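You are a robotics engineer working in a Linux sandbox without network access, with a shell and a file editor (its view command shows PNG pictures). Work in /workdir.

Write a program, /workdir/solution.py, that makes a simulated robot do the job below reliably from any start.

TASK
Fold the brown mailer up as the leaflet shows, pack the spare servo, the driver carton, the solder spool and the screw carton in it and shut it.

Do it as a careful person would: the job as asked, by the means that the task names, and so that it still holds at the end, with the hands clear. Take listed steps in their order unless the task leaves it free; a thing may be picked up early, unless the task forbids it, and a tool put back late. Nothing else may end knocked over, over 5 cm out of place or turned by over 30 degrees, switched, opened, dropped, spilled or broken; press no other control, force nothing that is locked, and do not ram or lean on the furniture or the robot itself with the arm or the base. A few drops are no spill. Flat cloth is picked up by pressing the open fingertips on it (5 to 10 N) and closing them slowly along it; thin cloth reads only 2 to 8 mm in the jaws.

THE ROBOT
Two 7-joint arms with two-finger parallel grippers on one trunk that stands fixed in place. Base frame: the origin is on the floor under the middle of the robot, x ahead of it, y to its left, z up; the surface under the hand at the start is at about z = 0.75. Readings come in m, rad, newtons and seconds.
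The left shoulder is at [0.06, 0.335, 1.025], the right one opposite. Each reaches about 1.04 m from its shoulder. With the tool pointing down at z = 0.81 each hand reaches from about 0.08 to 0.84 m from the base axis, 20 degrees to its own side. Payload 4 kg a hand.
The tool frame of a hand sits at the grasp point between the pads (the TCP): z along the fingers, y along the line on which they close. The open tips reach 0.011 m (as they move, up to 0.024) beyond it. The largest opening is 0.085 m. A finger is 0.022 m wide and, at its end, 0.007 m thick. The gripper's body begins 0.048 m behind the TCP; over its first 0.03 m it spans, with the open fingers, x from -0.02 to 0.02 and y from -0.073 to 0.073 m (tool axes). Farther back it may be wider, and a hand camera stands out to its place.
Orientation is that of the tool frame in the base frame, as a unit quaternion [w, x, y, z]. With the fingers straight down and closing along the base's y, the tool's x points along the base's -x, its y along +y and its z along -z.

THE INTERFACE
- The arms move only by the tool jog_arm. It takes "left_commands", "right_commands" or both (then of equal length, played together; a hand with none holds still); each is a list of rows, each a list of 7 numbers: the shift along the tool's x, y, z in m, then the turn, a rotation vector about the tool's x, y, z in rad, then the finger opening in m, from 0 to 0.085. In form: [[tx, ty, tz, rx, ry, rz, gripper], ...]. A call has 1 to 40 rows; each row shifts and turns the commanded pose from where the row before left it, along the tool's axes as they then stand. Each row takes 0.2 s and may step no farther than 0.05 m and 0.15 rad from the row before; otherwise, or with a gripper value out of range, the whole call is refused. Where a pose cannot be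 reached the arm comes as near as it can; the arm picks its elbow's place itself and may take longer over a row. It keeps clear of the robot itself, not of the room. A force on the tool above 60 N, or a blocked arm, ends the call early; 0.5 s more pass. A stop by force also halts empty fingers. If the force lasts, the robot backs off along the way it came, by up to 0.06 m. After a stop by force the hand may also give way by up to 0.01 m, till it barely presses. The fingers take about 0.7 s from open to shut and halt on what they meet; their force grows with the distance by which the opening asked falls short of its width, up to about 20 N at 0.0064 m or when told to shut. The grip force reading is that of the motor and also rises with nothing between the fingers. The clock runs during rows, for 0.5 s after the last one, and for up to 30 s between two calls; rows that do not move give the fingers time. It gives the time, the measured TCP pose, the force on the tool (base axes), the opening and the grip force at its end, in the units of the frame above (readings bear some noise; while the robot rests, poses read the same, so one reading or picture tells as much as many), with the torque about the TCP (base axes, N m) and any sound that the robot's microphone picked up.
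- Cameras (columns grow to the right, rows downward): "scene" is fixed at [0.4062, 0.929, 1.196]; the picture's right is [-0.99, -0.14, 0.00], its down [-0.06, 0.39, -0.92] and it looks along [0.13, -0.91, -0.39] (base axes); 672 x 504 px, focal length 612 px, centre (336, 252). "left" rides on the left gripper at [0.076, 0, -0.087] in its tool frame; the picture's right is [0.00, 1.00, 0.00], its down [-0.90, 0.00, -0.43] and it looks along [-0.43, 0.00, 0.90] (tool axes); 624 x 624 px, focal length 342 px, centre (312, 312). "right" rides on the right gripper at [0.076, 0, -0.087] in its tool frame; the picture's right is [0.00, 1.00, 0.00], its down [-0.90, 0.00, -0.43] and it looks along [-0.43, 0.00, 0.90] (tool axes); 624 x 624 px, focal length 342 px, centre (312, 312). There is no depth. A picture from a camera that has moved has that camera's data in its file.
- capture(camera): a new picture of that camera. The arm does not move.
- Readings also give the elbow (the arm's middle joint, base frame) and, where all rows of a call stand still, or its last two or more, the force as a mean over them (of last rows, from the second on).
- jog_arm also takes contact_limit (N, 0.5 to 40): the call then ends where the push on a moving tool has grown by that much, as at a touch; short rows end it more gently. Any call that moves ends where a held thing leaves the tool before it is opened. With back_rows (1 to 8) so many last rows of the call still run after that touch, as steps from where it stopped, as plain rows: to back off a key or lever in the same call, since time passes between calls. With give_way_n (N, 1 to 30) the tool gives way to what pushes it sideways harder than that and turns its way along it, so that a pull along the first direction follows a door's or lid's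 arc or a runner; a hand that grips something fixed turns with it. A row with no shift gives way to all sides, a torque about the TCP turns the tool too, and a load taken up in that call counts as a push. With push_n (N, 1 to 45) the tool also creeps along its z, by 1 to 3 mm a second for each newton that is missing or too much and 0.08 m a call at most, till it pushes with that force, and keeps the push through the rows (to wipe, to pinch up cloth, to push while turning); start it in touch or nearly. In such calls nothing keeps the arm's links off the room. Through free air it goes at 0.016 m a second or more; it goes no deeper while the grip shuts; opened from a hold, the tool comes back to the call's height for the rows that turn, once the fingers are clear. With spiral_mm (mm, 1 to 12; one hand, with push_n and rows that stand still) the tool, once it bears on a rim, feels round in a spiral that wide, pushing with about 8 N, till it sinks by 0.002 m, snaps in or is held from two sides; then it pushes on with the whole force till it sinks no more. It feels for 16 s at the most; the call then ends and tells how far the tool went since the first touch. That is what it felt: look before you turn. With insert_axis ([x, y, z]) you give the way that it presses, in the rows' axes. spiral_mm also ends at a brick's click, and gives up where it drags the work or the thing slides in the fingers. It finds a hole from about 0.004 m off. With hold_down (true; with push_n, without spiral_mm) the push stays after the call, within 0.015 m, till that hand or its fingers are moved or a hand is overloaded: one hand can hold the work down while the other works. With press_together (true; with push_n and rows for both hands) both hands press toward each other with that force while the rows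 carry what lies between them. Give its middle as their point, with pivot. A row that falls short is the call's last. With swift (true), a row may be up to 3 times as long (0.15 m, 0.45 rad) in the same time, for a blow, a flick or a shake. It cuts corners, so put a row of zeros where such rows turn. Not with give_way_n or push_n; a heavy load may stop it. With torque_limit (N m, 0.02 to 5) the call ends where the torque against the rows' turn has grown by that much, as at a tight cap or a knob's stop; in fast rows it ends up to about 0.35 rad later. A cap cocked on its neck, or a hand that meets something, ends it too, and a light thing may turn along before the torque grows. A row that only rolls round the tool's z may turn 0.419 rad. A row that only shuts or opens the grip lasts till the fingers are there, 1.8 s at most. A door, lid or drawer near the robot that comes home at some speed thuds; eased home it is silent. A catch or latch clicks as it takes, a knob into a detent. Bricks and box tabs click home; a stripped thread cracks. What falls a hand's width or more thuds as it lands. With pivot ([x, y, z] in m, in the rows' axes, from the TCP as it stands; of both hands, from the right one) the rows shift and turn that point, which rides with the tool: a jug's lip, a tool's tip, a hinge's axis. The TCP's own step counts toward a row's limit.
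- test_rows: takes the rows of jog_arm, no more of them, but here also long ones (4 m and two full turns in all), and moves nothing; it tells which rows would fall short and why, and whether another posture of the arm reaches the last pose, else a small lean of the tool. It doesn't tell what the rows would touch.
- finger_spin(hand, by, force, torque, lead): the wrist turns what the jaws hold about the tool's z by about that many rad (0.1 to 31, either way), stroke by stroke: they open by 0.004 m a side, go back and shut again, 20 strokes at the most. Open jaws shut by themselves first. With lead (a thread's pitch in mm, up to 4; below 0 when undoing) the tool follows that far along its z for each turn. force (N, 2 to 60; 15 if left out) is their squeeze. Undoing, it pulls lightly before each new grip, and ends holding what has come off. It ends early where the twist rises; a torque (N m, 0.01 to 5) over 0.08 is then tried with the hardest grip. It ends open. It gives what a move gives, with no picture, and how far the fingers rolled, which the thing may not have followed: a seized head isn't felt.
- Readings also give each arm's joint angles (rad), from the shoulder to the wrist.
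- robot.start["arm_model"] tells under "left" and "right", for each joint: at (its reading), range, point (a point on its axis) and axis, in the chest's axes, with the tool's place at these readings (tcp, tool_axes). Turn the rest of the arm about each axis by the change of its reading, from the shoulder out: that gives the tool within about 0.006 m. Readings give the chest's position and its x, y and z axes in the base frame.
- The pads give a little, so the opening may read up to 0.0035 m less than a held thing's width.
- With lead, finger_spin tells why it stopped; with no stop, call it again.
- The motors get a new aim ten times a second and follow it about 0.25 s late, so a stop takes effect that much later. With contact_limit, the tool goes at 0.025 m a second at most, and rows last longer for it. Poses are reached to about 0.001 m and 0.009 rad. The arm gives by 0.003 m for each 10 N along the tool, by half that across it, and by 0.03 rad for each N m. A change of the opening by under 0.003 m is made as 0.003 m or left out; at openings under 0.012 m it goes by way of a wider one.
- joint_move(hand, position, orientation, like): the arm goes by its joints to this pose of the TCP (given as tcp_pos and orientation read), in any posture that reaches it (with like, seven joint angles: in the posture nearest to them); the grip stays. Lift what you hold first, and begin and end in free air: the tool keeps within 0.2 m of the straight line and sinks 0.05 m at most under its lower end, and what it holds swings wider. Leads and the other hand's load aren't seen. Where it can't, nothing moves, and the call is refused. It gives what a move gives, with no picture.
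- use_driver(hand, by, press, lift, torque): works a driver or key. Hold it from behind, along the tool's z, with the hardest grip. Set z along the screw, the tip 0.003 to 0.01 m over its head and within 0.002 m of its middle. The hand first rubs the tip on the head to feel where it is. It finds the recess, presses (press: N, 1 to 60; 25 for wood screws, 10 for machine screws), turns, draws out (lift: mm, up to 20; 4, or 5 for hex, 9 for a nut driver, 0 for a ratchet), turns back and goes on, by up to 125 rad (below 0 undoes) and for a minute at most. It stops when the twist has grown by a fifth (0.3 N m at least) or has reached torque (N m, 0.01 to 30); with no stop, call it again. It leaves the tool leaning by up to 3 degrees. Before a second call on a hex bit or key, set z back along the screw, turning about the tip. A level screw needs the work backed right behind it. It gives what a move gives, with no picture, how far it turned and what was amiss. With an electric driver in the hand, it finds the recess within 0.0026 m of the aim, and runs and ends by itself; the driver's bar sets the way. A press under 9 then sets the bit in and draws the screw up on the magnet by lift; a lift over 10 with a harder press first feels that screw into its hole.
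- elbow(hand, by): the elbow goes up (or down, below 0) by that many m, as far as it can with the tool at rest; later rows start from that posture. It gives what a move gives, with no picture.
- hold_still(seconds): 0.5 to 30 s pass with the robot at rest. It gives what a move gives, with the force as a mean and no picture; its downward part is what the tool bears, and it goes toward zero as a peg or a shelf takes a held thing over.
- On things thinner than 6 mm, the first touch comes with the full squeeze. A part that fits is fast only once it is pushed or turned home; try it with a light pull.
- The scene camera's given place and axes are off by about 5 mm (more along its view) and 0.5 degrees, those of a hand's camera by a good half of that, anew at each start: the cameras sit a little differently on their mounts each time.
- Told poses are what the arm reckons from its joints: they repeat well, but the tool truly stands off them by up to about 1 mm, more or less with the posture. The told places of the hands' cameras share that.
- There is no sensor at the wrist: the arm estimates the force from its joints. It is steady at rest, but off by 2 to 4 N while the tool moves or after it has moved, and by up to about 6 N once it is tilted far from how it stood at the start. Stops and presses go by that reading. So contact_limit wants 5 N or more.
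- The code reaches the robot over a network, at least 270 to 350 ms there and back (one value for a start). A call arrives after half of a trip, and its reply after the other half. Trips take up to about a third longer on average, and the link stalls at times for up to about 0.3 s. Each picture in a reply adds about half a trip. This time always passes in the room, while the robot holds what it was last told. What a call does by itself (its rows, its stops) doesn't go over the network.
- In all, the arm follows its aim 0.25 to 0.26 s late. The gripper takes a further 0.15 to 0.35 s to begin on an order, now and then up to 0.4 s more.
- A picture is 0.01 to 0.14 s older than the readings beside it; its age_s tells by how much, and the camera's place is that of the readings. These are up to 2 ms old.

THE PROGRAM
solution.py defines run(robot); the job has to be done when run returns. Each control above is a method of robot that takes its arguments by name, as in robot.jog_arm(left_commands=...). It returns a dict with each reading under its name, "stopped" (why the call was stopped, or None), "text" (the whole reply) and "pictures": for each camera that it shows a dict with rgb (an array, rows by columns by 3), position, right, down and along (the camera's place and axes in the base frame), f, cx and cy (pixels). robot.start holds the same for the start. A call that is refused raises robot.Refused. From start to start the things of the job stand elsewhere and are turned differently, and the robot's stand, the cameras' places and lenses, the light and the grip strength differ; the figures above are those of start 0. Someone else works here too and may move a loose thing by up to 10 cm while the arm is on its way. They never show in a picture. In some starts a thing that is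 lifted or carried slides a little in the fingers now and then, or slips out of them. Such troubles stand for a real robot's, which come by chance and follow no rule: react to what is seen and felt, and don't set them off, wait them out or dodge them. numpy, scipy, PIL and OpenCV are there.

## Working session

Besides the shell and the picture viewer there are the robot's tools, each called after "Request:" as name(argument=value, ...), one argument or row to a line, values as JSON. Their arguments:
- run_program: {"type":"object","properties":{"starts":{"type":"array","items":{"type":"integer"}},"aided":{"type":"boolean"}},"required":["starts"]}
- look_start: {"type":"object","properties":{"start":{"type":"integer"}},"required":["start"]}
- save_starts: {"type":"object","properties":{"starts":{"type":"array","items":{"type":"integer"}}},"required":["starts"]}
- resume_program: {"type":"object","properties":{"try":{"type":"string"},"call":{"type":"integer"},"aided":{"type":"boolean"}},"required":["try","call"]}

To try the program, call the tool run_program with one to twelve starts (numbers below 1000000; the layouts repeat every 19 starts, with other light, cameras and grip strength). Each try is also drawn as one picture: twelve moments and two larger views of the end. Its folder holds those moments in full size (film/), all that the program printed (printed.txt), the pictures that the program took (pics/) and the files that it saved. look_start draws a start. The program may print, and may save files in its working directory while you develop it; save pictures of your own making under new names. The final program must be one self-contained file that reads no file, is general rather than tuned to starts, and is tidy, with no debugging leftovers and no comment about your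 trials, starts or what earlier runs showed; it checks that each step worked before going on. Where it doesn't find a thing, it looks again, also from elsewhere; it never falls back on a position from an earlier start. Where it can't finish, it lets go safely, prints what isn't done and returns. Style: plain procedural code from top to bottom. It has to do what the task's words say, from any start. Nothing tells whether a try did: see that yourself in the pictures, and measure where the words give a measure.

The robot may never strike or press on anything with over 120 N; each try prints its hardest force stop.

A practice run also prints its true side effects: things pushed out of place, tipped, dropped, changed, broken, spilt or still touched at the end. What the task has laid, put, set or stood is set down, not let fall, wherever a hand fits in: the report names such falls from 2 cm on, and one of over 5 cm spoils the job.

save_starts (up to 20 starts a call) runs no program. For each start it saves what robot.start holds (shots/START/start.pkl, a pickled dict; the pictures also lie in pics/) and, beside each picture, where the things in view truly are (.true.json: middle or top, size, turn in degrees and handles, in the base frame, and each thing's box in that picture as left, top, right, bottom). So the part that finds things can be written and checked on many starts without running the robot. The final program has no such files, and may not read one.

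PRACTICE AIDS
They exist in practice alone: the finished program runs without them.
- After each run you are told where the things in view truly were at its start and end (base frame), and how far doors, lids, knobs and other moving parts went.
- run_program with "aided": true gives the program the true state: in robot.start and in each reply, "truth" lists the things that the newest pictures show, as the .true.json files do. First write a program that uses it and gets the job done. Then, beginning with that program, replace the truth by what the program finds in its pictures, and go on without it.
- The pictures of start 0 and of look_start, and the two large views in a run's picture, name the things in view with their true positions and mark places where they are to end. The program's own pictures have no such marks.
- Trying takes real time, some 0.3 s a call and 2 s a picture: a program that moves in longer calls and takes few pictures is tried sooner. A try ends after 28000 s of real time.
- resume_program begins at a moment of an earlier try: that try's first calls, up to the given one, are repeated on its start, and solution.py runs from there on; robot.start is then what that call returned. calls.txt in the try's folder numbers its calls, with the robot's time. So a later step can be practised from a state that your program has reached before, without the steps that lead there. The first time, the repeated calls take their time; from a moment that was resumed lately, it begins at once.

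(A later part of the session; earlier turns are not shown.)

```bash
cd /workdir; ls; wc -l *.py src/*.py
```

```text
e.py
kin.py
lib0.py
lib1.py
model.py
ops.py
ops2.py
pics
pr.sh
runs
sheet.py
shots
solution.py
src
start0
tools.py
v
   17 e.py
   20 kin.py
   38 lib0.py
  100 lib1.py
   94 model.py
  335 ops.py
  140 ops2.py
    8 sheet.py
  117 solution.py
   19 tools.py
  120 src/a_head.py
  149 src/b_vis.py
 1157 total
```

```bash
cd /workdir; cat lib1.py
```

```text
import numpy as np, cv2, pickle, re
from scipy.spatial.transform import Rotation as Rot
np.set_printoptions(suppress=True,precision=1,linewidth=200)
S={}
UP=np.array([0,0,1.])
def quatR(q): return Rot.from_quat([q[1],q[2],q[3],q[0]]).as_matrix()
def Rquat(R):
    q=Rot.from_matrix(R).as_quat(); return [float(q[3]),float(q[0]),float(q[1]),float(q[2])]
def rot(axis,deg): 
    a=np.asarray(axis,float); return Rot.from_rotvec(a/np.linalg.norm(a)*np.radians(deg)).as_matrix()
def frame(z,x):
    z=np.asarray(z,float);z=z/np.linalg.norm(z);x=np.asarray(x,float);x=x-z*(x@z);x/=np.linalg.norm(x)
    return np.column_stack([x,np.cross(z,x),z])
DOWN=frame([0,0,-1],[-1,0,0])
def reach(g): return np.sqrt(57.5**2-(g/2-5.5)**2)-33.4
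def init(robot):
    S['robot']=robot; S['r']=robot.start
    for h in ('left','right'):
        S[h]=(*meas(h),min(85,max(0,1000*robot.start[h+'_grip_width'])))
    S['o']=np.zeros(3);S['B']=np.eye(3)
def meas(h):
    return 1000*np.array(S['r'][h+'_tcp_pos']),quatR(S['r'][h+'_orientation'])
def setbox(x,y,yaw,z=750):
    S['o']=np.array([x,y,z],float);S['B']=rot(UP,yaw)
def P(tip,x=(0,-1,0),z=(0,0,-1),g=0):
    "pose from fingertip centre in box frame; x = camera side"
    R=S['B']@frame(z,x)
    return (S['o']+S['B']@np.asarray(tip,float)-R[:,2]*reach(g),R,g)
def tipnow(h):
    p,R=meas(h); return S['B'].T@(p+R[:,2]*reach(1000*S['r'][h+'_grip_width'])-S['o'])
def force(h): return S['B'].T@np.array(S['r'][h+'_ft_force'])
def split(h,R):
    z=R[:,2]; ax=np.cross([0,0,-1.],z); n=np.linalg.norm(ax)
    sw=ax/max(n,1e-12)*np.arctan2(n,-z[2])
    x=Rot.from_rotvec(-sw).apply(R[:,0]); lo=85 if h=='left' else -85
    return sw,(np.degrees(np.arctan2(x[1],x[0]))-lo)%360+lo
def join(sw,az): return Rot.from_rotvec(sw).as_matrix()@rot(UP,az-180)@DOWN
def angle(h,a,b):
    (s0,a0),(s1,a1)=split(h,a[1]),split(h,b[1])
    if abs(a1-a0)<30: return Rot.from_matrix(a[1].T@b[1]).magnitude()*1.05
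    return np.linalg.norm(s1-s0)+np.radians(abs(a1-a0))
def between(h,a,b,t):
    (s0,a0),(s1,a1)=split(h,a[1]),split(h,b[1])
    return (a[0]+(b[0]-a[0])*t,join(s0+(s1-s0)*t,a0+(a1-a0)*t),a[2]+(b[2]-a[2])*t)
def move(left=None,right=None,step=35,turn=0.13,settle=0,**kw):
    paths={h:([w] if isinstance(w,tuple) else list(w)) for h,w in (('left',left),('right',right)) if w is not None}
    m=max(len(w) for w in paths.values())
    seq={h:[S[h]] for h in paths}
    for i in range(m):
        tg={h:w[min(i,len(w)-1)] for h,w in paths.items()}
        n=1
        for h in paths:
            a=seq[h][-1];b=tg[h]
            n=max(n,int(np.ceil(np.linalg.norm(b[0]-a[0])/step-1e-6)),int(np.ceil(angle(h,a,b)/turn-1e-6)))
        for h in paths:
            a=seq[h][-1]
            seq[h]+=[between(h,a,tg[h],(k+1)/n) for k in range(n)]
    for h in paths: seq[h]+=[seq[h][-1]]*settle
    N=len(next(iter(seq.values())))-1; k=0; again=0
    while k<N:
        cmd={}
        for h in paths:
            q=seq[h][k:k+41]
            cmd[h+'_commands']=[[*map(float,a[1].T@(b[0]-a[0])/1000),*map(float,Rot.from_matrix(a[1].T@b[1]).as_rotvec()),float(np.clip(b[2]/1000,0,0.085))] for a,b in zip(q,q[1:])]
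        r=S['r']=S['robot'].jog_arm(**cmd,**kw)
        for h in paths: S[h]=seq[h][min(k+40,N)]
        extra=[l for l in r['text'].split('\n') if not l.startswith(('left_','right_','chest','time','left joints','right joints','hardest','stops so'))]
        if extra and not(r['stopped'] and 'as much as was asked' in r['stopped'] and len(extra)==1): print('   !!',' | '.join(extra)[:300])
        if r['stopped'] or 'out of reach' in r['text']:
            row=re.search(r'row (\d+)',r['text'])
            j=min(N,k+int(row.group(1))) if row else N
            rest={h:seq[h][max(j-1,1):] if h in paths else [S[h]] for h in ('left','right')}
            for h in rest: S[h]=(*meas(h),seq[h][j][2] if h in paths else S[h][2])
            if r['stopped'] and 'left the tool' in r['stopped']:
                return move(**rest,step=step,turn=turn*1.1,**kw)
            return r['stopped'] or 'reach'
        k+=40
    return None
def shifted(h,d,g=None):
    p,R,g0=S[h]; return (p+S['B']@np.asarray(d,float),R,g0 if g is None else g)
SHORT=lambda n:''.join(w[0] for w in n.split()[2:]).upper() if n.split()[-1] not in('lid',) else 'LID'
def tr(tag='',cams=('scene',)):
    T={}
    for c in cams:
        r=S['robot'].capture(camera=c)
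        for t in r.get('truth',[]): T[t['name']]=t
    m=T.get('brown mailer')
    s=''
    if m: s=f"box {S['B'].T@(1000*np.array(m['centre'])-S['o'])} yaw {m['yaw']} tilt {m['tilt']}"
    print(tag,s,' '.join(f"{SHORT(n)}={t['now']:.0f}" for n,t in sorted(T.items()) if 'now' in t and abs(t['now'])>0.4))
    return T
def st(tag=''):
    print(tag,*[f"{h[0]}: {tipnow(h)} F{force(h)} g{1000*S['r'][h+'_grip_width']:.1f} ey{S['r'][h+'_elbow'][1]:.2f}" for h in ('left','right')])
def truthbox(T=None):
    if T is None: T={t['name']:t for t in S['robot'].start['truth']}
    m=T['brown mailer']; setbox(1000*m['centre'][0],1000*m['centre'][1],m['yaw'])
def hold(h,n=15):
    r=S['r']=S['robot'].jog_arm(**{h+'_commands':[[0,0,0,0,0,0,S[h][2]/1000]]*3},push_n=n,hold_down=True)
    p,R=meas(h); S[h]=(p+R[:,2]*n/2.5,S[h][1],S[h][2])
    return r
```

```bash
cd /workdir; cat ops.py
```

```text
def sc(a): return np.sin(np.radians(a)),np.cos(np.radians(a))
def lean(du,dv,deg):
    s,c=sc(deg); n=np.hypot(du,dv); return (-du/n*s,-dv/n*s,-c)
def look(tag='look'):
    T=tr(tag); truthbox(T); return T
def sync(h): S[h]=(*meas(h),S[h][2])
def press(h,uv,n,x,z=(0,0,-1),g=0,z0=3,via=70):
    R=frame(z,x); low=11*abs(R[2,0])+(g/2+7)*abs(R[2,1])
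    move(**{h:[P([*uv,via],x,z,g),P([*uv,z0+low+8],x,z,g)]})
    move(**{h:P([*uv,z0+low-2],x,z,g)},step=5)
    hold(h,n); S['held']=(h,meas(h)[0]); st('press')
def follow():
    h,p=S['held']; q=meas(h)[0]; S['o'][:2]+=(q-p)[:2]; S['held']=(h,q)
def up(h,z=120,g=None):
    t=S['B'].T@(S[h][0]+S[h][1][:,2]*reach(S[h][2])-S['o'])
    return shifted(h,[0,0,max(0,z-t[2])],g)
def release(h,z=120):
    sync(h); move(**{h:up(h,z)},settle=1); sync(h)
def kink(h,d,edge,L,t,x,amax,push=10,tail=()):
    d=np.array([*d,0.]); e=np.cross(UP,d)*t
    pt=lambda r,z:P(d*(r+11)+e+UP*z,x)
    move(**{h:[pt(edge+9,70),pt(edge+9,10)]})
    move(**{h:[pt(edge+9,-1),pt(edge+9,-1),pt(edge-push,-1)]},step=5,settle=1); st('push')
    got=tipnow(h)@d-11; print('  edge',got-edge)
    hinge=got-L
    W=[pt(got-push,-1)]+[pt(hinge+(L-push)*sc(a)[1],-1+(L-push*0.6)*sc(a)[0]) for a in np.linspace(3,amax,int(amax/4.5))]
    move(**{h:W+list(tail)},step=7); st('kinked')
def wallarc(sv,a,r,U,x,z=(0,0,-1)):
    s,c=sc(a); R=frame(z,x); xo=R[:,0]*np.sign(R[1,0]*sv)
    return P(np.array([U,sv*(54+r*c+1.5*s),1.5+r*s-1.5*c])+11*xo,x,z)
F=(0,-1,0); BK=(0,1,0)
def boxyaw(): return np.degrees(np.arctan2(S['B'][1,0],S['B'][0,0]))
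def glide(x,y,yaw,f,step=14):
    o0=S['o'].copy(); a0=boxyaw(); da=(yaw-a0+180)%360-180
    k=int(max(np.hypot(x-o0[0],y-o0[1])/step,abs(da)/(step/3),1))+1; W=[]
    for t in np.linspace(0,1,k+1)[1:]:
        setbox(o0[0]+(x-o0[0])*t,o0[1]+(y-o0[1])*t,a0+da*t); W.append(f())
    return W
def s_place():
    look()
    L=lambda c,z:P([-138-c,66.5+c,z],F); R=lambda c,z:P([138+c,-66.5-c,z],F)
    move(left=[L(8,60),L(8,12)],right=[R(8,60),R(8,12)])
    move(left=[L(8,0.5),L(8,0.5),L(0,0.5)],right=[R(8,0.5),R(8,0.5),R(0,0.5)],step=6); st('cage')
    W=glide(345,180,-90,lambda:(L(0,0.5),R(0,0.5)))
    move(left=[w[0] for w in W],right=[w[1] for w in W],settle=1); st('caged')
    move(left=[L(5,1),L(5,1),L(5,100)],right=[R(5,1),R(5,1),R(5,100)])
def s_front():
    look()
    Z=lean(0,1,31)
    move(left=P([0,20,130],BK,Z,85),right=P([25,-132,100],F))
    press('left',(0,20),35,BK,Z,85)
    kink('right',(0,-1),112,58,25,F,45); follow()
    move(right=[wallarc(-1,a,42,25,F) for a in np.linspace(90,148,10)],step=8); st(); tr('over')
    S['robot'].hold_still(seconds=8)
    move(right=[wallarc(-1,a,42,25,F) for a in np.linspace(140,85,6)]+[P([25,-100,45],F),P([25,-100,130],F)],step=12)
    release('left',150)
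def s_flap():
    look()
    Z=lean(0,-1,25); U=0
    move(left=P([U,292,130],F),right=P([15,-12,130],F,Z,85))
    press('right',(0,-12),35,F,Z,85,via=100)
    kink('left',(0,1),272,55,U,F,45,tail=[P([U,228,36],F),P([U,218,34],F)]); tr('kink'); follow()
    move(left=[P([U,262,38],F),P([U,266,80],F)],step=15); tr('rest')
def s_raise():
    U=25; X=(1,0,0); Z=lean(1,0,30)
    release('right',110)
    move(left=[P([U,232,80],X,g=66)],right=P([168,0,110],(-1,0,0),Z,70)); look()
    press('right',(168,0),30,(-1,0,0),Z,70)
    move(left=[P([U,232,22],X,g=66)])
    move(left=[P([U,217,22],X,g=30),P([U,217,22],X,g=0)],step=5,settle=4); st('pinch'); tr()
    def at(p):
        s,c=sc(p); r=163; l=np.interp(p,[100,145],[0,15]); ls,lc=sc(l)
        return P([U,54+r*c-22*ls,r*s+22*lc],X,lean(0,-1,l))
    for A in (np.linspace(5,45,9),np.linspace(50,100,9),np.linspace(105,130,5),np.linspace(135,148,3)):
        move(left=[at(p) for p in A],step=18); st(); tr(A[-1])
    S['robot'].hold_still(seconds=8)
    move(left=[at(p) for p in np.linspace(143,86,10)],step=20); st(); tr()
    move(left=[shifted('left',[0,0,0],50)]*4+[shifted('left',[0,0,70],50)]); tr('free')
    release('right',150); tr('done')
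def hands(sg): return ('left','right') if sg<0 else ('right','left')
def s_hold(sg,n=25):
    h,o=hands(sg); look()
    X=(sg,0,0); Z=lean(-sg,0,30); U=-sg*22
    move(**{o:[P([U-sg*40,-57,130],X,Z,30),P([U-sg*36,-57,72],X,Z,30),P([U-sg*2,-55,14],X,Z,30)],h:P([sg*150,-90,130],(-sg,0,0),lean(sg,0,30))})
    move(**{o:P([U,-54,11],X,Z,0)},settle=4); st('pinched')
    move(**{o:P([U,-54,7],X,Z,0)},step=4); hold(o,n); st('held'); look()
def s_ears(sg):
    h,o=hands(sg); Z=lean(sg,0,55); X=(-sg,0,0)
    E=lambda w,v,z=16,g=0:P([sg*w,v,z],X,Z,g)
    move(**{h:[E(150,-85,60),E(104,-80)]})
    move(**{h:[E(104,-30)]},step=10); st('front ear'); tr()
    move(**{h:[E(110,-50),E(150,-50),E(150,84),E(104,84)]},step=25)
    move(**{h:[E(104,32)]},step=10); st('back ear'); tr()
    move(**{h:[E(110,50),E(150,50),E(150,0,g=85)]},step=25,settle=2); tr('kinked')
    move(**{h:[E(110,1,g=85),E(90,1,g=55),E(70,1,g=50)]},step=8); st(); tr('70')
    move(**{h:[E(58,1,g=50)]},step=6); st(); tr('58')
    move(**{h:[E(52,1,g=50)]},step=6); st(); tr('52')
    S['robot'].hold_still(seconds=5)
    move(**{h:[E(120,1,g=50),E(170,0,80)]},step=15); tr('ears')
def s_side(sg):
    h,o=hands(sg); look()
    def Q(w,z,lam=0,g=0,v=0,ref='lead'):
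        s,c=sc(lam); k,b={'lead':(g/2+7,0),'ledge':(g/2+13,6),'outer':(-g/2,0)}[ref]
        return P([sg*(w+k*c-b*s),v,z-k*s-b*c],F,lean(sg,0,lam),g)
    V=-28; edge=209; push=8
    move(**{h:[Q(edge+9,90,v=V),Q(edge+9,10,v=V)]})
    move(**{h:[Q(edge+9,-1,v=V),Q(edge+9,-1,v=V),Q(edge-push,-1,v=V)]},step=5,settle=1); st('push')
    got=tipnow(h)[0]*sg-7; print('  edge',got-edge); L=61; H=got-L
    move(**{h:[Q(got-push,-1,v=V)]+[Q(H+(L-push)*sc(a)[1],-1+(L-push*0.6)*sc(a)[0],v=V) for a in np.linspace(3,58,12)]},step=7); st('kinked'); tr()
    C=lambda p,g=0,R=92:Q(83+R*sc(p)[1],1.5+R*sc(p)[0],40,g,0,'ledge')
    move(**{h:[Q(215,45,v=V),Q(215,22,40,ref='ledge')]},step=15); tr('rest')
    move(**{h:[Q(185,22,40,ref='ledge'),C(20),C(30),C(40)]},step=10); st(); tr('40')
    move(**{h:[C(50),C(60),C(70),C(80,15)]},step=10); st(); tr('80')
    move(**{h:[C(90,36),C(100,36),C(110,36)]},step=10); st(); tr('110')
    O=lambda w,z,lam,g:Q(w,z,lam,g,0,'outer')
    move(**{h:[O(85,48,38,36),O(85,40,20,36)]},step=5); st(); tr('20deg')
    move(**{h:[O(85,25,0,32)]},step=5); st(); tr('0deg')
    move(**{h:[O(85,22,0,18)]},step=5,settle=3); st(); tr('18')
    move(**{h:[O(79.5,22,0,0)]},step=5,settle=4); st(); tr('shut')
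    move(**{h:[O(94,22,0,30)]},step=5,settle=4)
    move(**{h:[O(94,90,0,30)]}); tr('free')
def s_back(amax=162):
    look(); U=25; h='left'
    W=lambda a,r=45,l=0:wallarc(1,a,r,U,BK,lean(0,1,l))
    move(**{h:[P([U,100,250],(1,0,0)),P([U,190,230],BK,lean(0,1,20)),P([U,160,70],BK,lean(0,1,20))]})
    move(**{h:[W(85,48,20),W(100,47,18),W(120,45,8),W(135),W(145)]},step=10); st(); tr('145')
    move(**{h:[W(155),W(amax)]},step=5); st(); tr('over')
    S['robot'].hold_still(seconds=8)
    move(**{h:[W(150),W(135),W(120,45,8),W(100,47,18),W(85,48,20),P([U,110,70],BK,lean(0,1,20))]},step=10); tr('rest')
    move(**{h:[P([U,170,90],BK,lean(0,1,20)),P([-150,170,150],BK)]})
    move(**{h:[P([-220,0,150],(1,0,0))]})
    release('right',150); tr('done')
def s_ears(sg):
    h,o=hands(sg); Z=lean(sg,0,55); X=(-sg,0,0)
    E=lambda w,v,z=14,g=0:P([sg*w,v,z],X,Z,g)
    def K(sv,a,r=38):
        s,c=sc(a); return E(80+r*c-6,sv*(54-r*s+8))
    move(**{h:[E(150,-85,60),E(112,-85)]})
    move(**{h:[K(-1,a) for a in (0,20,40,55)]},step=10); st('front ear'); tr()
    move(**{h:[E(110,-50),E(150,-50),E(150,88),E(112,88)]},step=25); look()
    move(**{h:[K(1,a) for a in (0,20,40,55)]},step=10); st('back ear'); tr()
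    move(**{h:[E(110,50),E(150,50),E(150,0,g=70)]},step=25,settle=2); look('kinked')
    move(**{h:[E(115,0,g=70),E(90,0,g=40),E(70,0,g=36)]},step=8); st(); tr('70')
    move(**{h:[E(60,0,g=36)]},step=6); st(); tr('60')
    S['robot'].hold_still(seconds=3)
    move(**{h:[E(120,0,g=36),E(170,0,80)]},step=15); tr('ears')
def chain(low,lwt,liw,r):
    d=lambda a:np.array(sc(a)[::-1])
    return np.array([83,1.5])+58*d(low)+7*d(low+lwt)+r*d(low+lwt+liw)+1.5*d(low+lwt+liw-90)
def QQ(sg):
    def Q(w,z,lam=0,g=0,v=0,ref='lead'):
        s,c=sc(lam); k,b={'lead':(g/2+7,0),'ledge':(g/2+13,6),'outer':(-g/2,0),'inner':(g/2,0),'mid':(0,0)}[ref]
        return P([sg*(w+k*c-b*s),v,z-k*s-b*c],F,lean(sg,0,lam),g)
    return Q
def s_side(sg):
    h,o=hands(sg); look(); Q=QQ(sg)
    V=-28; edge=209; push=8
    move(**{h:[Q(edge+9,90,v=V),Q(edge+9,10,v=V)]})
    move(**{h:[Q(edge+9,-1,v=V),Q(edge+9,-1,v=V),Q(edge-push,-1,v=V)]},step=5,settle=1); st('push')
    got=tipnow(h)[0]*sg-7; print('  edge',got-edge); L=61; H=got-L
    move(**{h:[Q(got-push,-1,v=V)]+[Q(H+(L-push)*sc(a)[1],-1+(L-push*0.6)*sc(a)[0],v=V) for a in np.linspace(3,58,12)]},step=7); st('kinked'); tr()
    C=lambda p,g=0,R=92:Q(83+R*sc(p)[1],1.5+R*sc(p)[0],40,g,0,'ledge')
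    move(**{h:[Q(215,45,v=V),Q(215,22,40,ref='ledge')]},step=15); look('rest')
    move(**{h:[Q(185,22,40,ref='ledge'),C(20),C(30),C(40),C(50)]},step=10); st(); tr('50')
    move(**{h:[Q(*chain(50,6,40,22),40,10),Q(*chain(65,5,40,17),40,26),Q(*chain(80,5,40,17),40,30),Q(*chain(90,5,40,17),40,30)]},step=10); st(); tr('up')
    I=lambda a,lam,r=11:Q(*chain(90,a,45,r),lam,30,0,'inner')
    move(**{h:[I(15,40),I(35,38),I(55,32)]},step=4); st(); tr('55')
    move(**{h:[I(75,26),I(92,20),I(100,18)]},step=4); st(); tr('100')
def s_roll(sg):
    h,o=hands(sg); Q=QQ(sg)
    O=lambda w,z,lam,g:Q(w,z,lam,g,0,'outer')
    move(**{h:[O(88,38,10,26),O(85,28,0,24)]},step=5); st(); tr('24')
    move(**{h:[O(85,22,0,16)]},step=5,settle=3); st(); tr('16')
    move(**{h:[O(85,22,0,11)]},step=5,settle=3); st(); tr('11')
    move(**{h:[O(79.5,22,0,0)]},step=5,settle=4); st(); tr('shut')
    move(**{h:[O(94,22,0,30)]},step=5,settle=4); tr('open')
    move(**{h:[O(94,90,0,30)]}); tr('free')
def s_up(sg):
    h,o=hands(sg); look(); Q=QQ(sg)
    C=lambda p,g=0,R=92:Q(83+R*sc(p)[1],1.5+R*sc(p)[0],40,g,0,'ledge')
    move(**{h:[Q(185,22,40,ref='ledge'),C(20),C(30),C(40),C(50),C(60),C(70),C(80,15),C(90,36),C(100,36),C(108,36)]},step=10); st(); tr('up')
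    I=lambda w,z,lam,g=21:Q(w,z,lam,g,0,'inner')
    move(**{h:[I(70,72,42)]},step=4,settle=3); st(); tr('near')
    move(**{h:[I(66,62,33)]},step=3); st(); tr('40')
    move(**{h:[I(65.5,55,26)]},step=3); st(); tr('60')
    move(**{h:[I(66.5,49,21)]},step=3); st(); tr('80')
    move(**{h:[I(67,45,17)]},step=3); st(); tr('95')
def s_roll(sg):
    h,o=hands(sg); Q=QQ(sg)
    O=lambda w,z,lam,g:Q(w,z,lam,g,0,'outer')
    move(**{h:[O(85,36,8,21),O(85,26,0,21)]},step=5); st(); tr('21')
    move(**{h:[O(85,22,0,15)]},step=5,settle=3); st(); tr('15')
    move(**{h:[O(85,22,0,11)]},step=5,settle=3); st(); tr('11')
    move(**{h:[O(79.5,22,0,0)]},step=5,settle=4); st(); tr('shut')
    move(**{h:[O(88,22,0,20)]},step=5,settle=4); tr('open')
    move(**{h:[O(94,90,0,30)]}); tr('free')
def s_ears2(sg,nudge=True):
    h,o=hands(sg); Z=lean(sg,0,55); X=(-sg,0,0); look()
    E=lambda w,v,z=14,g=0:P([sg*w,v,z],X,Z,g)
    move(**{h:[E(115,0,g=70),E(90,0,g=44),E(70,0,g=44)]},step=8)
    move(**{h:[E(50,0,g=50)]},step=6); st(); tr('50')
    S['robot'].hold_still(seconds=3)
    move(**{h:[E(120,0,g=50)]},step=15); tr('ears')
    if nudge:
        Z=lean(sg,0.7,55)
        move(**{h:[E(150,40,30),P([sg*140,100,30],X,Z),P([sg*66,90,30],X,Z)]})
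        move(**{h:[P([sg*66,61,30],X,Z)]},step=6); st(); tr('nudge')
        move(**{h:[P([sg*66,90,30],X,Z),P([sg*150,110,40],X,Z),P([sg*200,40,90],F)]},step=20); tr('nudged')
def QQ(sg):
    def Q(w,z,lam=0,g=0,v=0,ref='lead',beta=0):
        s,c=sc(lam); k,b={'lead':(g/2+7,0),'ledge':(g/2+13,6),'outer':(-g/2,0),'inner':(g/2,0),'mid':(0,0)}[ref]
        sb,cb=sc(beta)
        return P([sg*(w+k*c-b*s),v,z-k*s-b*c],F,(-sg*s*cb,sb,-c*cb),g)
    return Q
def s_side(sg,V=-28):
    h,o=hands(sg); look(); Q=QQ(sg)
    edge=209; push=8
    move(**{h:[Q(edge+9,90,v=V),Q(edge+9,10,v=V)]})
    move(**{h:[Q(edge+9,-1,v=V),Q(edge+9,-1,v=V),Q(edge-push,-1,v=V)]},step=5,settle=1); st('push')
    got=tipnow(h)[0]*sg-7; print('  edge',got-edge); L=61; H=got-L
    move(**{h:[Q(got-push,-1,v=V)]+[Q(H+(L-push)*sc(a)[1],-1+(L-push*0.6)*sc(a)[0],v=V) for a in np.linspace(3,58,12)]},step=7)
    move(**{h:[Q(215,45,v=V),Q(215,22,40,v=-8,ref='ledge')]},step=15); look('rest')
    C=lambda p,g=0,R=92:Q(83+R*sc(p)[1],1.5+R*sc(p)[0],40,g,-8,'ledge')
    move(**{h:[Q(185,22,40,v=-8,ref='ledge'),C(20),C(30),C(40),C(50),C(60),C(70),C(80,15),C(90,36),C(100,36),C(110,36)]},step=10); st(); tr('up')
    O=lambda w,z,lam,g,v,b:Q(w,z,lam,g,v,'outer',b)
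    move(**{h:[O(85,48,38,36,-4,3),O(85,40,20,36,8,10),O(85,25,0,32,20,15)]},step=5); st(); tr('0deg')
    move(**{h:[O(85,22,0,18,20,15)]},step=5,settle=3); st(); tr('18')
    move(**{h:[O(79.5,22,0,0,20,15)]},step=5,settle=4); st(); tr('shut')
def s_click(sg):
    h,o=hands(sg); sync(o)
    move(**{o:[shifted(o,[0,0,0],30)]*4+[shifted(o,[-sg*60,0,110],30)]},settle=1); sync(o); look('released')
    Z=lean(-sg,-0.1,50)
    E=lambda w,z:P([sg*w,-40,z],F,Z,0)
    move(**{o:[E(0,130),E(60,90),E(74,76)]})
    for z in (62,54,48,42):
        move(**{o:[E(74,z)]},step=3); st(); tr(z)
    move(**{h:[shifted(h,[0,0,0],11)]},settle=4); st(); tr('loose')
    move(**{o:[E(74,74),E(0,130)]}); tr('unpressed')
    move(**{h:[shifted(h,[0,0,0],30)]},settle=4); tr('free')
def s_lift(sg,V=-28):
    h,o=hands(sg); look(); Q=QQ(sg)
    edge=206
    move(**{h:[Q(edge+12,90,v=V),Q(edge+12,10,v=V)]})
    move(**{h:[Q(edge+12,-1,v=V),Q(edge+12,-1,v=V),Q(edge-5,-1,v=V)]},step=5,settle=1); st('push')
    got=tipnow(h)[0]*sg-7; print('  edge',got-edge); d=got-edge
    def E(a,b,c,push):
        p=chain(a,b,c,58); u=(p-[83,1.5]); u/=np.linalg.norm(u); p=p-u*push
        return Q(p[0]+d,p[1]-1,v=V)
    move(**{h:[E(0,0,0,5),E(3,3,3,5),E(6,6,6,4)]},step=5); st(); tr('6')
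    move(**{h:[E(10,10,10,3.5)]},step=5); st(); tr('10')
    move(**{h:[E(12,16,13,3)]},step=5); st(); tr('16')
    move(**{h:[E(12,30,12,3)]},step=5); st(); tr('30')
    move(**{h:[E(12,45,12,3)]},step=5); st(); tr('45')
    move(**{h:[Q(215,60,v=V),Q(215,22,40,v=-8,ref='ledge')]},step=15); look('rest')
def s_roll(sg):
    h,o=hands(sg); Q=QQ(sg)
    C=lambda p,g=0,R=92:Q(83+R*sc(p)[1],1.5+R*sc(p)[0],40,g,-8,'ledge')
    move(**{h:[Q(185,22,40,v=-8,ref='ledge'),C(20),C(30),C(40),C(50),C(60),C(70),C(80,15),C(90,36),C(100,36),C(110,36)]},step=10); st(); tr('up')
    O=lambda w,z,lam,g,v,b:Q(w,z,lam,g,v,'outer',b)
    move(**{h:[O(85,48,38,36,-4,3)]},step=5); st(); tr('38deg')
    move(**{h:[O(85,40,20,36,8,10)]},step=5); st(); tr('20deg')
    move(**{h:[O(85,25,0,32,20,15)]},step=5); st(); tr('0deg')
    move(**{h:[O(85,18,0,18,20,15)]},step=5,settle=3); st(); tr('18')
    move(**{h:[O(85,18,0,12,20,15)]},step=5,settle=3); st(); tr('12')
    move(**{h:[O(79.5,18,0,0,20,15)]},step=5,settle=4); st(); tr('shut')
    move(**{h:[O(88,18,0,20,20,15)]},step=5,settle=4); st(); tr('open')
def s_lift(sg,V=-28):
    h,o=hands(sg); look(); Q=QQ(sg)
    edge=206
    move(**{h:[Q(edge+12,90,v=V),Q(edge+12,10,v=V)]})
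    move(**{h:[Q(edge+12,-1,v=V),Q(edge+12,-1,v=V),Q(edge-5,-1,v=V)]},step=5,settle=1); st('push')
    got=tipnow(h)[0]*sg-7; print('  edge',got-edge); d=got-edge
    def E(a,b,c,push):
        p=chain(a,b,c,58); u=(p-[110,1.5]); u/=np.linalg.norm(u); p=p-u*push
        return Q(p[0]+d,p[1]-1,v=V)
    move(**{h:[E(0,0,0,5),E(0,5,5,5),E(1,10,10,4.5),E(4,14,13,4)]},step=5); st(); tr('14')
    move(**{h:[E(3,22,14,4),E(1,32,13,4)]},step=5); st(); tr('32')
    move(**{h:[E(0,45,12,4),E(0,58,12,4)]},step=5); st(); tr('58')
    move(**{h:[Q(215,60,v=V),Q(215,22,40,v=-8,ref='ledge')]},step=15); look('rest')
def QQ(sg):
    def Q(w,z,lam=0,g=0,v=0,ref='lead',beta=0):
        s,c=sc(lam); k,b={'lead':(g/2+7,0),'edge':(g/2+7,2.5),'ledge':(g/2+13,6),'outer':(-g/2,0),'inner':(g/2,0),'mid':(0,0)}[ref]
        sb,cb=sc(beta)
        return P([sg*(w+k*c-b*s),v,z-k*s-b*c],F,(-sg*s*cb,sb,-c*cb),g)
    return Q
def s_lift(sg,V=-8):
    h,o=hands(sg); look(); Q=QQ(sg)
    edge=206
    move(**{h:[Q(edge+12,90,v=V),Q(edge+12,10,v=V)]})
    move(**{h:[Q(edge+12,-1,v=V),Q(edge+12,-1,v=V),Q(edge-5,-1,v=V)]},step=5,settle=1); st('push')
    got=tipnow(h)[0]*sg-7; print('  edge',got-edge); d=got-edge
    def E(a,b,c,push,lam):
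        p=chain(a,b,c,58); u=(p-[83,1.5]); u/=np.linalg.norm(u); p=p-u*push
        return Q(p[0]+d,p[1]+1.5,lam,0,V,'edge')
    move(**{h:[E(0,0,0,5,0),E(1,6,6,5,3),E(4,11,11,4,14)]},step=5,turn=0.06); st(); tr('11')
    move(**{h:[E(11,15,13,4,27)]},step=5,turn=0.06); st(); tr('15')
    move(**{h:[E(22,19,13,5,36)]},step=5,turn=0.06); st(); tr('19')
    C=lambda p,R:Q(83+R*sc(p)[1],1.5+R*sc(p)[0],40,0,V,'ledge')
    move(**{h:[C(45,112),C(52,102),C(60,95)]},step=7); st(); tr('60')
def s_roll(sg):
    h,o=hands(sg); Q=QQ(sg)
    C=lambda p,g=0,R=92:Q(83+R*sc(p)[1],1.5+R*sc(p)[0],40,g,-8,'ledge')
    move(**{h:[C(70),C(80,15),C(90,36),C(100,36),C(110,36)]},step=10); st(); tr('up')
    O=lambda w,z,lam,g,v,b:Q(w,z,lam,g,v,'outer',b)
    move(**{h:[O(85,48,38,36,-4,3)]},step=5); st(); tr('38deg')
    move(**{h:[O(85,40,20,36,8,10)]},step=5); st(); tr('20deg')
    move(**{h:[O(85,25,0,32,20,15)]},step=5); st(); tr('0deg')
    move(**{h:[O(85,18,0,18,20,15)]},step=5,settle=3); st(); tr('18')
    move(**{h:[O(85,18,0,12,20,15)]},step=5,settle=3); st(); tr('12')
    move(**{h:[O(79.5,18,0,0,20,15)]},step=5,settle=4); st(); tr('shut')
    move(**{h:[O(88,18,0,20,20,15)]},step=5,settle=4); st(); tr('open')
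def turned(pose,about,axis,deg):
    c=S['o']+S['B']@np.asarray(about,float); R=rot(S['B']@np.asarray(axis,float),deg)
    return (c+R@(pose[0]-c),R@pose[1],pose[2])
def s_lift(sg,V=-8):
    h,o=hands(sg); look(); Q=QQ(sg)
    p,R=meas(o); base=(p,R,0); S[o]=(p+R[:,2]*13,R,0)
    move(**{o:(p-R[:,2]*4,R,0)},step=6,settle=1); st('unloaded'); sync(o); tr()
    W=[turned(base,[-sg*83,0,0],[0,-sg,0],a) for a in (2,4,6)]
    move(**{o:W,h:[Q(230,90,20,v=V),Q(230,50,40,v=V,ref='ledge'),Q(215,22,40,v=V,ref='ledge')]},step=20); st('rolled'); tr()
    move(**{h:[Q(185,22,40,v=V,ref='ledge')]},step=15)
    move(**{o:W[::-1]+[base]}); hold(o,20); st('down'); look()
def s_roll(sg):
    h,o=hands(sg); Q=QQ(sg)
    C=lambda p,g=0,R=92:Q(83+R*sc(p)[1],1.5+R*sc(p)[0],40,g,-8,'ledge')
    move(**{h:[C(20),C(30),C(40),C(50)]},step=10); st(); tr('50')
    move(**{h:[C(60),C(70),C(80,15),C(90,36),C(100,36),C(110,36)]},step=10); st(); tr('up')
    O=lambda w,z,lam,g,v,b:Q(w,z,lam,g,v,'outer',b)
    move(**{h:[O(85,48,38,36,-4,3)]},step=5); st(); tr('38deg')
    move(**{h:[O(85,40,20,36,8,10)]},step=5); st(); tr('20deg')
    move(**{h:[O(85,25,0,32,20,15)]},step=5); st(); tr('0deg')
    move(**{h:[O(85,18,0,18,20,15)]},step=5,settle=3); st(); tr('18')
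    move(**{h:[O(85,18,0,12,20,15)]},step=5,settle=3); st(); tr('12')
    move(**{h:[O(79.5,18,0,0,20,15)]},step=5,settle=4); st(); tr('shut')
    move(**{h:[O(88,18,0,20,20,15)]},step=5,settle=4); st(); tr('open')
```

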